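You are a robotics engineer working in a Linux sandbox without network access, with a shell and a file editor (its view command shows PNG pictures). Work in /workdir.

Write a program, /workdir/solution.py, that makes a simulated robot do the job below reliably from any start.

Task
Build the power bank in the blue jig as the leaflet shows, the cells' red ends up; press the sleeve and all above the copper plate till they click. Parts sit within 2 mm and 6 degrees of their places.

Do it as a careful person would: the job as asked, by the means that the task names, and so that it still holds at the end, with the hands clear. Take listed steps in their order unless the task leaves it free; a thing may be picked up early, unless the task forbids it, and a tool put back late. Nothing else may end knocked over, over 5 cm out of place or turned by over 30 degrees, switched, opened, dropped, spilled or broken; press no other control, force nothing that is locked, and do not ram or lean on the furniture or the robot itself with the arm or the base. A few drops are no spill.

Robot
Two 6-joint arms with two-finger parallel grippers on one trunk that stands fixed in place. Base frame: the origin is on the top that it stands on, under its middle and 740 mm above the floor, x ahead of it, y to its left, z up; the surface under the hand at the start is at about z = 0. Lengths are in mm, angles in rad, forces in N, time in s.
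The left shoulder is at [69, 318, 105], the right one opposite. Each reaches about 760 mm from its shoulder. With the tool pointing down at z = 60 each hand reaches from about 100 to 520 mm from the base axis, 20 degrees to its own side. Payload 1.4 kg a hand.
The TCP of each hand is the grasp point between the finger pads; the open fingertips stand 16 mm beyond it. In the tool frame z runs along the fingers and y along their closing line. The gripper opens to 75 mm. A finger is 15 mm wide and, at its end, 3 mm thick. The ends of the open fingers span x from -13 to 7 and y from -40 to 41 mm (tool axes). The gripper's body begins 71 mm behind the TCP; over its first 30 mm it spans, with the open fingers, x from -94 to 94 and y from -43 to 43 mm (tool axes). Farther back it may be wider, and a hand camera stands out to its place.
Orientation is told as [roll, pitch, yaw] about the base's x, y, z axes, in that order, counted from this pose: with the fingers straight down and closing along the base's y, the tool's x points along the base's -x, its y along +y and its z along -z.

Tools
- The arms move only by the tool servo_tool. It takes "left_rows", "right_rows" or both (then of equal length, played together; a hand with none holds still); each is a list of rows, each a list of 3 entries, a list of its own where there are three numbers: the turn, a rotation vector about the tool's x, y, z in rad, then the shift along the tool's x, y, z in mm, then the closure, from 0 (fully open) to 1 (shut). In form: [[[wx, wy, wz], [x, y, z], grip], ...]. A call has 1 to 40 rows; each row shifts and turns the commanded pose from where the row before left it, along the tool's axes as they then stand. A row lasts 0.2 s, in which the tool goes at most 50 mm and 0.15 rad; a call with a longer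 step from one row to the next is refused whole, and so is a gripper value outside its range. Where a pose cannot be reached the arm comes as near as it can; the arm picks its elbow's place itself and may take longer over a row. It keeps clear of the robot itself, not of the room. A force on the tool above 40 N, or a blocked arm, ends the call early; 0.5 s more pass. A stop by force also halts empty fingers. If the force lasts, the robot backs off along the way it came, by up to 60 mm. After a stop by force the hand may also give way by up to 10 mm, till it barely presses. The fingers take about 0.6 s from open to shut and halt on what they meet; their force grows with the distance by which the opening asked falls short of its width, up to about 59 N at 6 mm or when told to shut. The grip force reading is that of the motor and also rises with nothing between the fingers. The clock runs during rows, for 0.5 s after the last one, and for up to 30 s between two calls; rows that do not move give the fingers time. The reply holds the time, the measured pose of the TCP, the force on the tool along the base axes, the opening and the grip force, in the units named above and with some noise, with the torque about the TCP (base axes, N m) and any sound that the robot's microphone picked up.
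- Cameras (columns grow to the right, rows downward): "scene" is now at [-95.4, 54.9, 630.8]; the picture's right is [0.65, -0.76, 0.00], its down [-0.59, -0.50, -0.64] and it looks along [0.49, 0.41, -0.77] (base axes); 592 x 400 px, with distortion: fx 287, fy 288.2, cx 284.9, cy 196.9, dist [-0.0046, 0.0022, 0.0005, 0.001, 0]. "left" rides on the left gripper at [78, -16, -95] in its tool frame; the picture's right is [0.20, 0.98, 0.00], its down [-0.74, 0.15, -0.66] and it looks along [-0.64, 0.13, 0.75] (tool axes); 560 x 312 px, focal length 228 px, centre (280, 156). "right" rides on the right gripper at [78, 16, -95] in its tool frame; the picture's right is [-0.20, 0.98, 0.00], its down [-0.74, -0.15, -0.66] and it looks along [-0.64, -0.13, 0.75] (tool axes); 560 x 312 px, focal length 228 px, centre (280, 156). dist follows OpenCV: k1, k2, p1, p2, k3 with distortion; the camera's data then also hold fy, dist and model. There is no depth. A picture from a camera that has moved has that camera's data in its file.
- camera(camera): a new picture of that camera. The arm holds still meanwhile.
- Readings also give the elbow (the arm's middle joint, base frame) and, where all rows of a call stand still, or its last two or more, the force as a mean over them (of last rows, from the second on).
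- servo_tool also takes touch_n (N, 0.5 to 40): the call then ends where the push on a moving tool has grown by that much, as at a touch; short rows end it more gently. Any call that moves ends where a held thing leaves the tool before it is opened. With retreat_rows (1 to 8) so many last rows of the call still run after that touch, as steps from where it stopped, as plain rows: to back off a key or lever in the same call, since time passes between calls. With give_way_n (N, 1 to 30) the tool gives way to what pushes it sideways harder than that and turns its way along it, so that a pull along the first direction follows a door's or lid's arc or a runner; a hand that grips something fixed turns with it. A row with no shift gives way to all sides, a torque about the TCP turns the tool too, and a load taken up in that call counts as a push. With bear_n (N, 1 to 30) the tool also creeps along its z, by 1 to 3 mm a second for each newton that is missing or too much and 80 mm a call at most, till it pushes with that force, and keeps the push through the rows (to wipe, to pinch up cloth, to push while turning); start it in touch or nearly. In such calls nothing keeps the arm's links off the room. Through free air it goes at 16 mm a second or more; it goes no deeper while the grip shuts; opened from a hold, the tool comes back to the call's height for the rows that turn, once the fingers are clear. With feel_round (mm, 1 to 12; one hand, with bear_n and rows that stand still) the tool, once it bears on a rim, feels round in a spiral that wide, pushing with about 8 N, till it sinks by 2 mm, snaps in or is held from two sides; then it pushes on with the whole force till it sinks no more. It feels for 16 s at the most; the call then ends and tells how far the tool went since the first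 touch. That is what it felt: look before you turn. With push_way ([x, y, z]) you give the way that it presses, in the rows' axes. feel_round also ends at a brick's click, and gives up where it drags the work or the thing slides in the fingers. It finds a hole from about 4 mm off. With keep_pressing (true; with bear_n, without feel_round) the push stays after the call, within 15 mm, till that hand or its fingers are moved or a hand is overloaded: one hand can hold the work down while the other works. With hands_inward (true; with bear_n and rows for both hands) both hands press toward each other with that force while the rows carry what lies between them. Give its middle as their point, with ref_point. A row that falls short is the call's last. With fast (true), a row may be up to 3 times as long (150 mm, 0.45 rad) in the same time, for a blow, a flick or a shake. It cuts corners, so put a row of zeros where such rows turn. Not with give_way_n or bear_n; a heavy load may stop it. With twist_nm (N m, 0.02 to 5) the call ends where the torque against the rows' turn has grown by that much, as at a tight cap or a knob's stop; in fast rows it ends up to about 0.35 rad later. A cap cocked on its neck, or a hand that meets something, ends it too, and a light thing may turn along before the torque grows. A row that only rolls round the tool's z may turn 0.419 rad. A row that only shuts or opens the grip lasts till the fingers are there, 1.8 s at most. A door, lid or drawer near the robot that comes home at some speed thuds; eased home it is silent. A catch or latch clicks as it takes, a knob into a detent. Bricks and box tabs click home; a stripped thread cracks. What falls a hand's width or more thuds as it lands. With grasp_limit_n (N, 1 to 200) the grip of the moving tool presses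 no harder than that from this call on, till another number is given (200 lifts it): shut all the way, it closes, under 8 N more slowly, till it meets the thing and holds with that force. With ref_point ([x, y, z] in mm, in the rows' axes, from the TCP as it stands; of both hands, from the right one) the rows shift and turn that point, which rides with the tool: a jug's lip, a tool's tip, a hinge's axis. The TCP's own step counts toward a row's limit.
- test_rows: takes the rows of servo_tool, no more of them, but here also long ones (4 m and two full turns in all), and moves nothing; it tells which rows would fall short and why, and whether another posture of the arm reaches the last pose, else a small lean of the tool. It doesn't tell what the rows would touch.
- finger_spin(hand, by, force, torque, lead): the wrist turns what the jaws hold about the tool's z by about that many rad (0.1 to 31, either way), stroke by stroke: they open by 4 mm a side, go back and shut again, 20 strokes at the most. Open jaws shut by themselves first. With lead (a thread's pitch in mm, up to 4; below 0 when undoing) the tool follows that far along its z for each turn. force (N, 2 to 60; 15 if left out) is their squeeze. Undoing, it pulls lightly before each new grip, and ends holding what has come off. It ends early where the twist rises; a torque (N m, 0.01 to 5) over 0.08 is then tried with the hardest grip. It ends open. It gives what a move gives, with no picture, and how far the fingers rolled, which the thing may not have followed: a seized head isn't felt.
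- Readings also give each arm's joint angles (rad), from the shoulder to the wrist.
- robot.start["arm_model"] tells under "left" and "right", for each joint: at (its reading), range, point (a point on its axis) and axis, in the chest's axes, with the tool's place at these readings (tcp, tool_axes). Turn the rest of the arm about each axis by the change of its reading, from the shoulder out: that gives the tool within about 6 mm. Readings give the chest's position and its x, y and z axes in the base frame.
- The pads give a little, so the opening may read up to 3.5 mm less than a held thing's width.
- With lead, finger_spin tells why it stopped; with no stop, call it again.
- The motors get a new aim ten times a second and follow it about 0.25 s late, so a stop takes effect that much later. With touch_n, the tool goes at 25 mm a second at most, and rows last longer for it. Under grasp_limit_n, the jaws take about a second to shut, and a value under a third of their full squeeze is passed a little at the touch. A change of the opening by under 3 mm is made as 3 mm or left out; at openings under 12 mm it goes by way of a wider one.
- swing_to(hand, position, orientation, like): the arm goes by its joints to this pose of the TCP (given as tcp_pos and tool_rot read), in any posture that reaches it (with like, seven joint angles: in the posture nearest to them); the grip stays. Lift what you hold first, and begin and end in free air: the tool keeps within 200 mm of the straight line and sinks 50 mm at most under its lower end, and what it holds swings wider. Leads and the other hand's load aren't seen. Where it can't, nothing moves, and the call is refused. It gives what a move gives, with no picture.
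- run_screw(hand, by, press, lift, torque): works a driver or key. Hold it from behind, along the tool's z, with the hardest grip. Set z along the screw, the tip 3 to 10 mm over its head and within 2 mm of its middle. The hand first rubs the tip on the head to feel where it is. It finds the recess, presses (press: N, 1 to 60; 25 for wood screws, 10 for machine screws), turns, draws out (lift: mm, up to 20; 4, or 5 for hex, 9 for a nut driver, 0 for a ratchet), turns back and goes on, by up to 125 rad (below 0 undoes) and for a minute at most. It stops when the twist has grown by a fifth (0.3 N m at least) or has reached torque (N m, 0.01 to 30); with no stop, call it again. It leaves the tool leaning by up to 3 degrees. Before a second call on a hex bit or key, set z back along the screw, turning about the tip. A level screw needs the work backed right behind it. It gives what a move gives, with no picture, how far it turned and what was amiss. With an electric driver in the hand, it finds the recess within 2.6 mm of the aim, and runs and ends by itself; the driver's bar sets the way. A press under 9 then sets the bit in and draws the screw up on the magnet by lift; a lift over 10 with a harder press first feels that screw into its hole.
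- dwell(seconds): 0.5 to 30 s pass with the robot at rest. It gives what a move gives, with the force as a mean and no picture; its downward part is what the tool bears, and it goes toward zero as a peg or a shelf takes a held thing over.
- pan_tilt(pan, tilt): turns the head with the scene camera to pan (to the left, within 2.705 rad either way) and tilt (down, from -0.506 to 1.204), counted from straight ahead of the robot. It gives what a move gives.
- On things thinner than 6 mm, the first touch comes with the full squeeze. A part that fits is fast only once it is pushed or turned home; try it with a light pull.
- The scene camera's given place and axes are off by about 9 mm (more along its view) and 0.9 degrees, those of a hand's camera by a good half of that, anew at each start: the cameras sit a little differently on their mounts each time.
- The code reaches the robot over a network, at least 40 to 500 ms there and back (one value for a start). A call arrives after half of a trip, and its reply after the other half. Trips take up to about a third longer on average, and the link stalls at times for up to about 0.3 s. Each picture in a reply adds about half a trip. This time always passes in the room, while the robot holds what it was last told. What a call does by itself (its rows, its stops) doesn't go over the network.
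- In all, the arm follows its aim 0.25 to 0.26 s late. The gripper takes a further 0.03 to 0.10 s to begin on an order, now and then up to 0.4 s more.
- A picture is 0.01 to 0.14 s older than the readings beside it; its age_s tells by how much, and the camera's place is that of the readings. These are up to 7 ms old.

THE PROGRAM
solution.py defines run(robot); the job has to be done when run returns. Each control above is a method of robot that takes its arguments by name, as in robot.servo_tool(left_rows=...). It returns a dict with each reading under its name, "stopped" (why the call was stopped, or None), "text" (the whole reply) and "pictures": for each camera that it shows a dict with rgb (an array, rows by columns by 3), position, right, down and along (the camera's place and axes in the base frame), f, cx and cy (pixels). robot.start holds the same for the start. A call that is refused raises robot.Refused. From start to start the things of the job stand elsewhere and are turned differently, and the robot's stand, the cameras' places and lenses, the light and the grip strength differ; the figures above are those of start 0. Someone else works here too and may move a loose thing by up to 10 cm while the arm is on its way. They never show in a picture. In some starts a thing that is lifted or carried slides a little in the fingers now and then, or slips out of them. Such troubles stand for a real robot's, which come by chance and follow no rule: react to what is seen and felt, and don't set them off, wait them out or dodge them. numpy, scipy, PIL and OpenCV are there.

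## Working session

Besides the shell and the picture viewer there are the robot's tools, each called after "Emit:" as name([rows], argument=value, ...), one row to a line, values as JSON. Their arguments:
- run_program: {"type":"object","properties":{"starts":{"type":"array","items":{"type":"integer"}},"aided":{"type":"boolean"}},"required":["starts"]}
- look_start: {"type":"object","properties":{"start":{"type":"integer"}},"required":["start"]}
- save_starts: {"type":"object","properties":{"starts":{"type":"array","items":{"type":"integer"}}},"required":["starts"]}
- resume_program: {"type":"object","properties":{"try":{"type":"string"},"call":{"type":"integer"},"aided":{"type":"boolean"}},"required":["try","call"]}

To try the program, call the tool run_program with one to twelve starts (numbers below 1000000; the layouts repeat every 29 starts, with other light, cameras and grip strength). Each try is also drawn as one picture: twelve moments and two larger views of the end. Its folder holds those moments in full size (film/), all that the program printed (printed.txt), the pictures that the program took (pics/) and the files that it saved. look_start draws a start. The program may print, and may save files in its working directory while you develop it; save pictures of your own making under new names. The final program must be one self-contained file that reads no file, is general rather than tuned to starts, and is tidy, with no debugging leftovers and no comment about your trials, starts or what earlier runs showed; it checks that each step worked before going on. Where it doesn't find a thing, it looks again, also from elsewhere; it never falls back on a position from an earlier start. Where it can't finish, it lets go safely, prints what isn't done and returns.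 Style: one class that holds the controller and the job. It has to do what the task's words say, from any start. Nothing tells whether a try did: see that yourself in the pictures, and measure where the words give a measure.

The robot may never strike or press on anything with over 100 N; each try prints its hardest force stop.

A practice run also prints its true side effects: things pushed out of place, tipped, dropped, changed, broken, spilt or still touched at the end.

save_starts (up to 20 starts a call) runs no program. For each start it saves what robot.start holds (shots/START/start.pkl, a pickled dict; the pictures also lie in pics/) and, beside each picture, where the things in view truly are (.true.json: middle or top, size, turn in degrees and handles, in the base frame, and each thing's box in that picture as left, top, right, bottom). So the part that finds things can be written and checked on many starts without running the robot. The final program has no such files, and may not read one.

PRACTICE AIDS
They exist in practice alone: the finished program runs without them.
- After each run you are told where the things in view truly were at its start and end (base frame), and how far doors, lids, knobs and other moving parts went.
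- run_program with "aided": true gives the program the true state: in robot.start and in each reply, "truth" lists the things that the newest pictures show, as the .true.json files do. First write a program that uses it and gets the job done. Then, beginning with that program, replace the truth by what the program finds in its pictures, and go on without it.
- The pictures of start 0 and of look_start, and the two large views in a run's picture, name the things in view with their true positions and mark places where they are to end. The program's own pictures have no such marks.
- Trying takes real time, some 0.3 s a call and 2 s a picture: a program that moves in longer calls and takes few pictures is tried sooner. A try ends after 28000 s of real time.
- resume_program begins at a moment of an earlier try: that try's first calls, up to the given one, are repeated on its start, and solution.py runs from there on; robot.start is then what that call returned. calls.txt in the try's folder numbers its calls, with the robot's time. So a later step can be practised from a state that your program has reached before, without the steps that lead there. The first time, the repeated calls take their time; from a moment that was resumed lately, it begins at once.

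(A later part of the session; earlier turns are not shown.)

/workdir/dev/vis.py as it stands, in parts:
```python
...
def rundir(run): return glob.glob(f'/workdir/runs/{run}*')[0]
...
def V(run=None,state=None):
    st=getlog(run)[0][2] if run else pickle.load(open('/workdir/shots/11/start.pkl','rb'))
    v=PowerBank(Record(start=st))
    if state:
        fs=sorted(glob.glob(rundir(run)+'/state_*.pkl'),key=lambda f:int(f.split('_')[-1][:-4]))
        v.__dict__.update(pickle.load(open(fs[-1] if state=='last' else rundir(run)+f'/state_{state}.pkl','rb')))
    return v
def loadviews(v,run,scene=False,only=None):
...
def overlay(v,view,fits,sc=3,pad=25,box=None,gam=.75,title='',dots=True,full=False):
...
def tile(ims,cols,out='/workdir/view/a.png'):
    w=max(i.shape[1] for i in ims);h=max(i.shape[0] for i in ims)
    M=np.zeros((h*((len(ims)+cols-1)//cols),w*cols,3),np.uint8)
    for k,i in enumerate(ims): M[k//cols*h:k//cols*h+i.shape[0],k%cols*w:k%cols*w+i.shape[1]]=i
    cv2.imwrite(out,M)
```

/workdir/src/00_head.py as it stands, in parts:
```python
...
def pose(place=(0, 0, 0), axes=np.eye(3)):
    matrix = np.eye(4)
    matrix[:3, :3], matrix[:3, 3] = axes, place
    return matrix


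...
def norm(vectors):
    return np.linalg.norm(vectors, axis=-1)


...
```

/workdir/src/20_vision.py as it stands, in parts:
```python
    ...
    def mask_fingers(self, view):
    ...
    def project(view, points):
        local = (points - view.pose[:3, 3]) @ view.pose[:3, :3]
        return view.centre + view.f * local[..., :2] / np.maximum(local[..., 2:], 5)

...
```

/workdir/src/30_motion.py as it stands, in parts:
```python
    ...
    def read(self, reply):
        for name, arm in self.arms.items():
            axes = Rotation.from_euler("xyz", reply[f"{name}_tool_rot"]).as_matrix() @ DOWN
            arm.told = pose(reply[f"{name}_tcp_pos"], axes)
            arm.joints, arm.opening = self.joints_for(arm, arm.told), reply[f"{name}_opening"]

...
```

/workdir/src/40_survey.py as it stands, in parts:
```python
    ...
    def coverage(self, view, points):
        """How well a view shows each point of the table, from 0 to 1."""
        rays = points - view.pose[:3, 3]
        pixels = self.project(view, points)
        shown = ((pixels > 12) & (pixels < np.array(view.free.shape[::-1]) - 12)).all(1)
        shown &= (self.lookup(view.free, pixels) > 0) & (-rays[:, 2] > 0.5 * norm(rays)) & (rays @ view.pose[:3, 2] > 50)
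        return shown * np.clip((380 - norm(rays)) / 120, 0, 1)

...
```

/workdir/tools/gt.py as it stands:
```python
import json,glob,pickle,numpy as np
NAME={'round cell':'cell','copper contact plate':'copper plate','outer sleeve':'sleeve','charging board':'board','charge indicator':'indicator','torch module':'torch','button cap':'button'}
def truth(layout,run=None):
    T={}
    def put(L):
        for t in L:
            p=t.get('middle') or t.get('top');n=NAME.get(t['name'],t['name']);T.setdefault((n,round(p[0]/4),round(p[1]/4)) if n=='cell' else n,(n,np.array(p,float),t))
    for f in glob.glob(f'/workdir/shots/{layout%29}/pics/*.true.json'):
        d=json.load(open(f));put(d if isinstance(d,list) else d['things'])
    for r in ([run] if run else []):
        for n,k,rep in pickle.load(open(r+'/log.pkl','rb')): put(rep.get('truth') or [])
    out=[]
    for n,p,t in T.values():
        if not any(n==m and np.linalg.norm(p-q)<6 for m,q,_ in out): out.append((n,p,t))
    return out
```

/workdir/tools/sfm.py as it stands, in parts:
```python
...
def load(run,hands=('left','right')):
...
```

View /workdir/view/a.png

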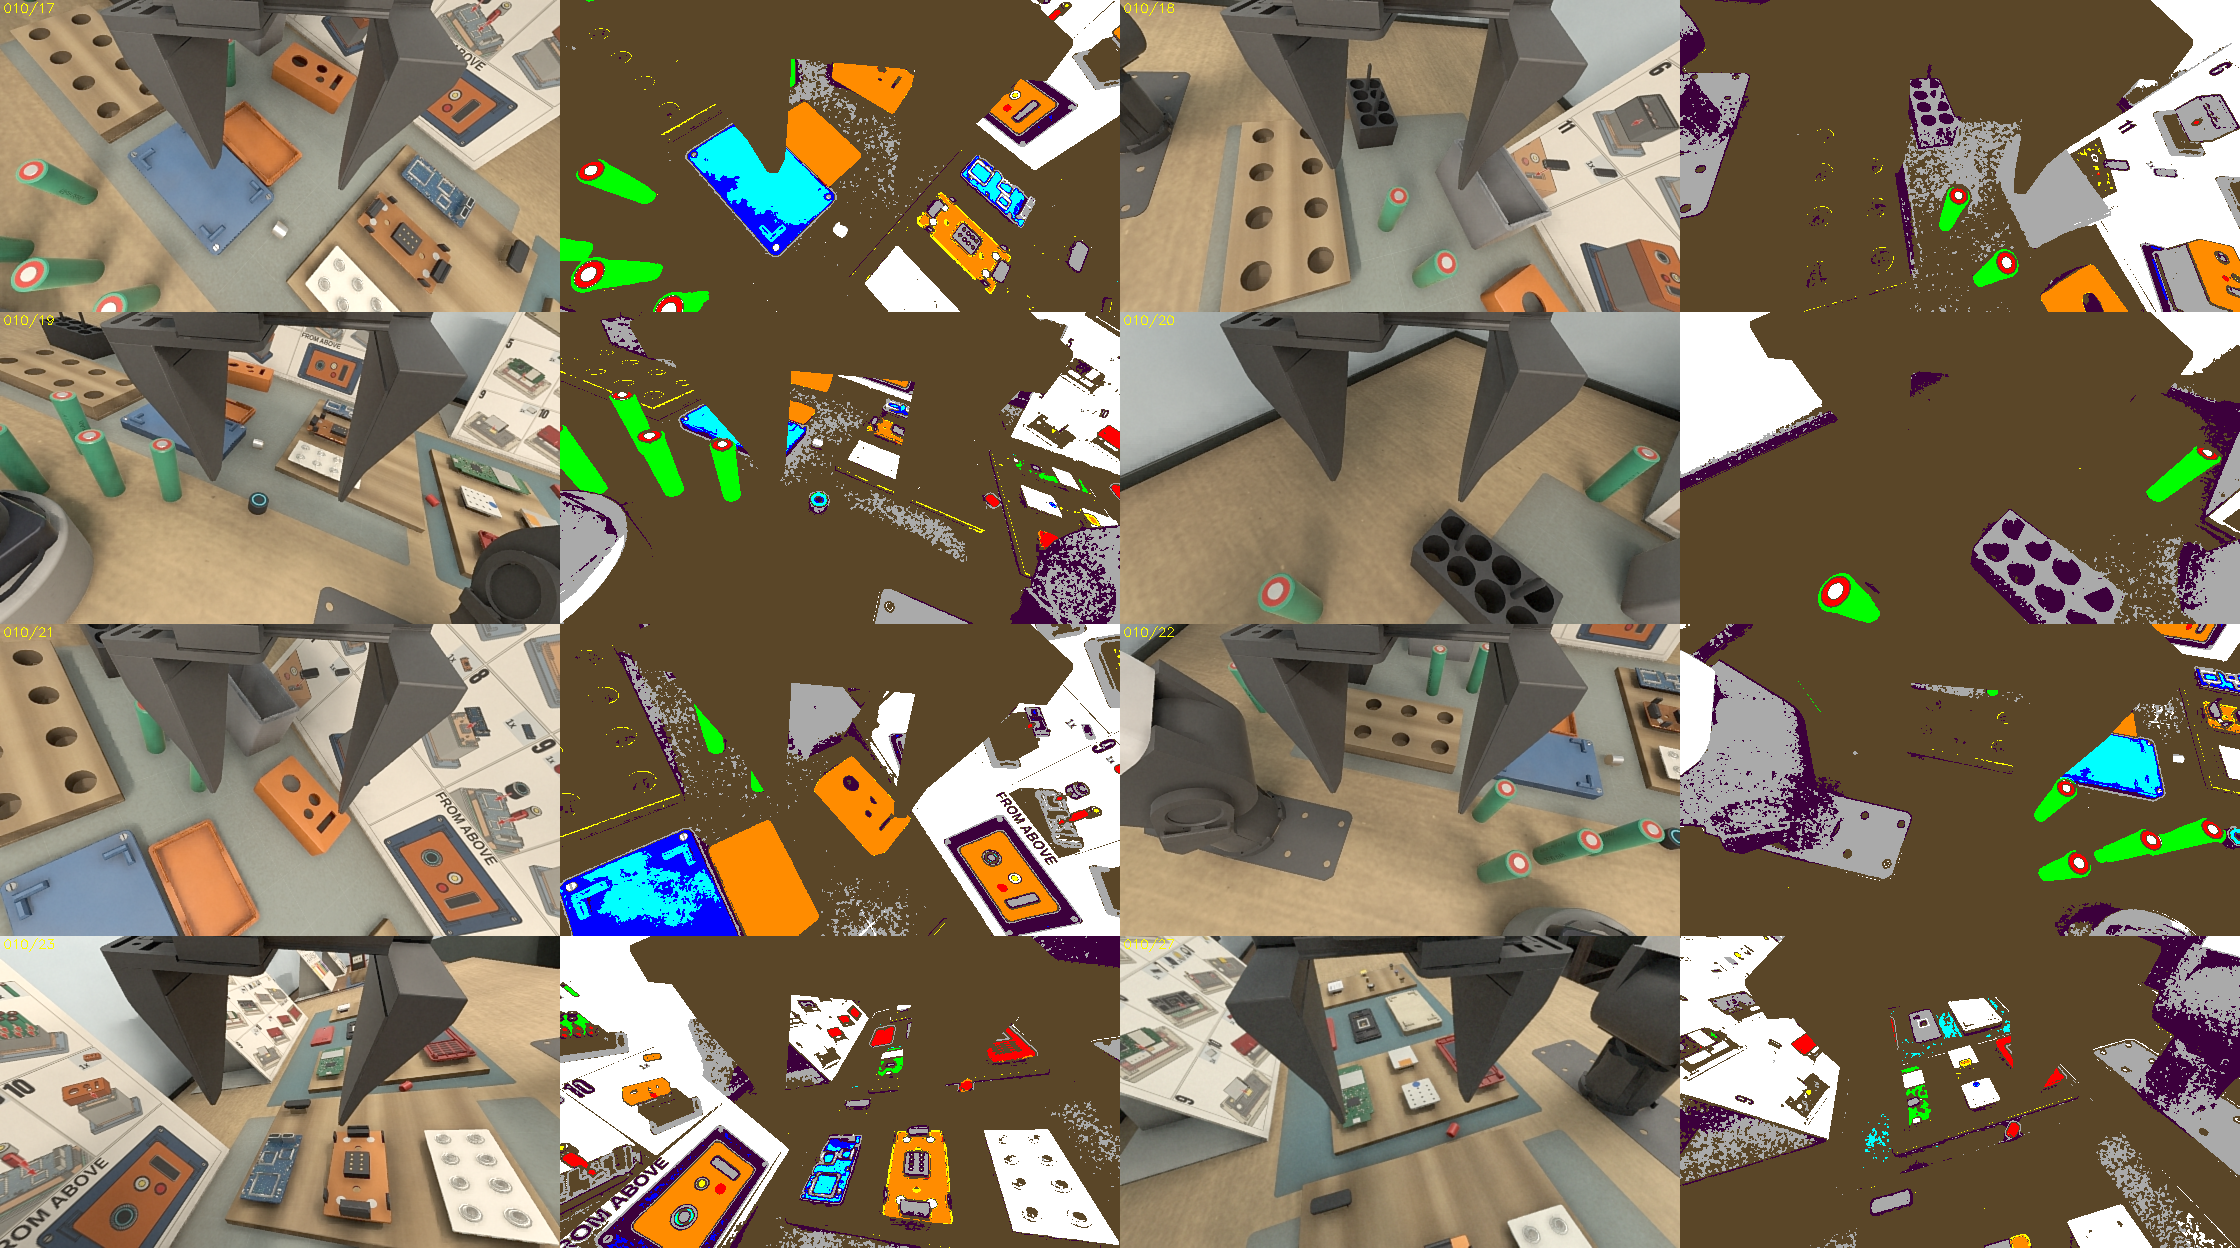

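```bash
cd /workdir; python - <<'E'
import json,glob
d=json.load(open(glob.glob('/workdir/shots/6/pics/*scene.true.json')[0]));d=d if isinstance(d,list) else d['things'];print(d[0]);print([(t['name'],[v for k,v in t.items() if 'size' in k]) for t in d])
E
```

```text
{'name': 'bottom cap', 'centre': [353.0, 195.0, 5.0], 'size': [100.0, 56.0, 10.0], 'yaw': -77.0, 'tilt': 0, 'foot_top_z': [0.0, 11.0], 'box': [311, 175, 353, 203]}
[('bottom cap', [[100.0, 56.0, 10.0]]), ('spring plate', [[89.0, 45.0, 5.0]]), ('cell frame', [[89.0, 45.0, 75.0]]), ('round cell', [[18.0, 18.0, 65.0]]), ('round cell', [[18.0, 18.0, 65.0]]), ('round cell', [[18.0, 18.0, 65.0]]), ('round cell', [[18.0, 18.0, 65.0]]), ('round cell', [[18.0, 18.0, 65.0]]), ('round cell', [[18.0, 18.0, 65.0]]), ('round cell', [[18.0, 18.0, 65.0]]), ('round cell', [[18.0, 18.0, 65.0]]), ('copper contact plate', [[89.0, 45.0, 10.0]]), ('outer sleeve', [[100.0, 56.0, 65.0]]), ('charging board', [[80.0, 40.0, 10.0]]), ('charge indicator', [[20.0, 20.0, 12.0]]), ('torch module', [[13.0, 13.0, 12.0]])]
```

```bash
cd /workdir; sed -i "s/t.get('middle') or t.get('top')/t['centre']/" tools/gt.py; cat > /tmp/t.py <<'E'
exec(open('/workdir/tools/gt.py').read())
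exec(open('/workdir/dev/vis.py').read())
ims=[]
for run in ['010_start40','011_start35','011_start47','011_start48','011_start54']:
    v=V(run,'last');W=loadviews(v,run);T=truth(int(run[9:]),rundir(run))
    print(len(T),[(n,p.tolist(),t['tilt'],t['size'],t['foot_top_z']) for n,p,t in T if n in('torch','button','port cover','indicator')])
    for w in W: v.mask_fingers(w)
    for name in ('torch','button','indicator','port cover'):
        p=[q for n,q,_ in T if n==name]
        if not p: ims+=[np.zeros((10,10,3),np.uint8)]*2;continue
        p=p[0]+[4,0,0];C=sorted([(norm(w.pose[:3,3]-p),i) for i,w in enumerate(W) if v.coverage(w,p[None])[0]>0])[:2]
        for d,i in C:
            w=W[i];px=v.project(w,p);ims.append(overlay(v,w,[Record(count=1,seen=Record(pixels=px[None]))],box=(200,200),pad=int(26*228/d),dots=False,title='%s %.0f'%(w.name,d)))
        ims+=[np.zeros((10,10,3),np.uint8)]*(2-len(C))
tile(ims,8)
E
python /tmp/t.py
```

```text
16 [('indicator', [141.0, -121.0, 6.0], 0, [20.0, 20.0, 12.0], [0.0, 12.0]), ('torch', [229.0, -82.0, 6.0], 90, [13.0, 13.0, 12.0], [-1.0, 14.0])]
18 [('indicator', [347.0, 198.0, 9.0], 0, [20.0, 20.0, 12.0], [3.0, 15.0]), ('torch', [145.0, 321.0, 6.0], 0, [13.0, 13.0, 12.0], [0.0, 12.0]), ('button', [444.0, 58.0, 5.0], 90, [10.0, 10.0, 14.0], [0.0, 10.0])]
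16 [('indicator', [233.0, -280.0, 11.0], 34, [20.0, 20.0, 12.0], [-1.0, 22.0]), ('torch', [139.0, -152.0, 6.0], 0, [13.0, 13.0, 12.0], [0.0, 12.0])]
19 [('indicator', [347.0, 36.0, 6.0], 0, [20.0, 20.0, 12.0], [0.0, 12.0]), ('torch', [396.0, -178.0, 6.0], 90, [13.0, 13.0, 12.0], [-3.0, 15.0]), ('button', [195.0, -142.0, 5.0], 90, [10.0, 10.0, 14.0], [0.0, 10.0]), ('port cover', [425.0, -135.0, 20.0], 0, [13.0, 35.0, 8.0], [16.0, 24.0])]
19 [('port cover', [345.0, -404.0, 20.0], 0, [13.0, 35.0, 8.0], [16.0, 24.0]), ('button', [133.0, -9.0, 5.0], 90, [10.0, 10.0, 14.0], [0.0, 10.0]), ('indicator', [241.0, -452.0, 11.0], 34, [20.0, 20.0, 12.0], [0.0, 22.0]), ('torch', [115.0, -393.0, 6.0], 0, [13.0, 13.0, 12.0], [0.0, 12.0])]
```

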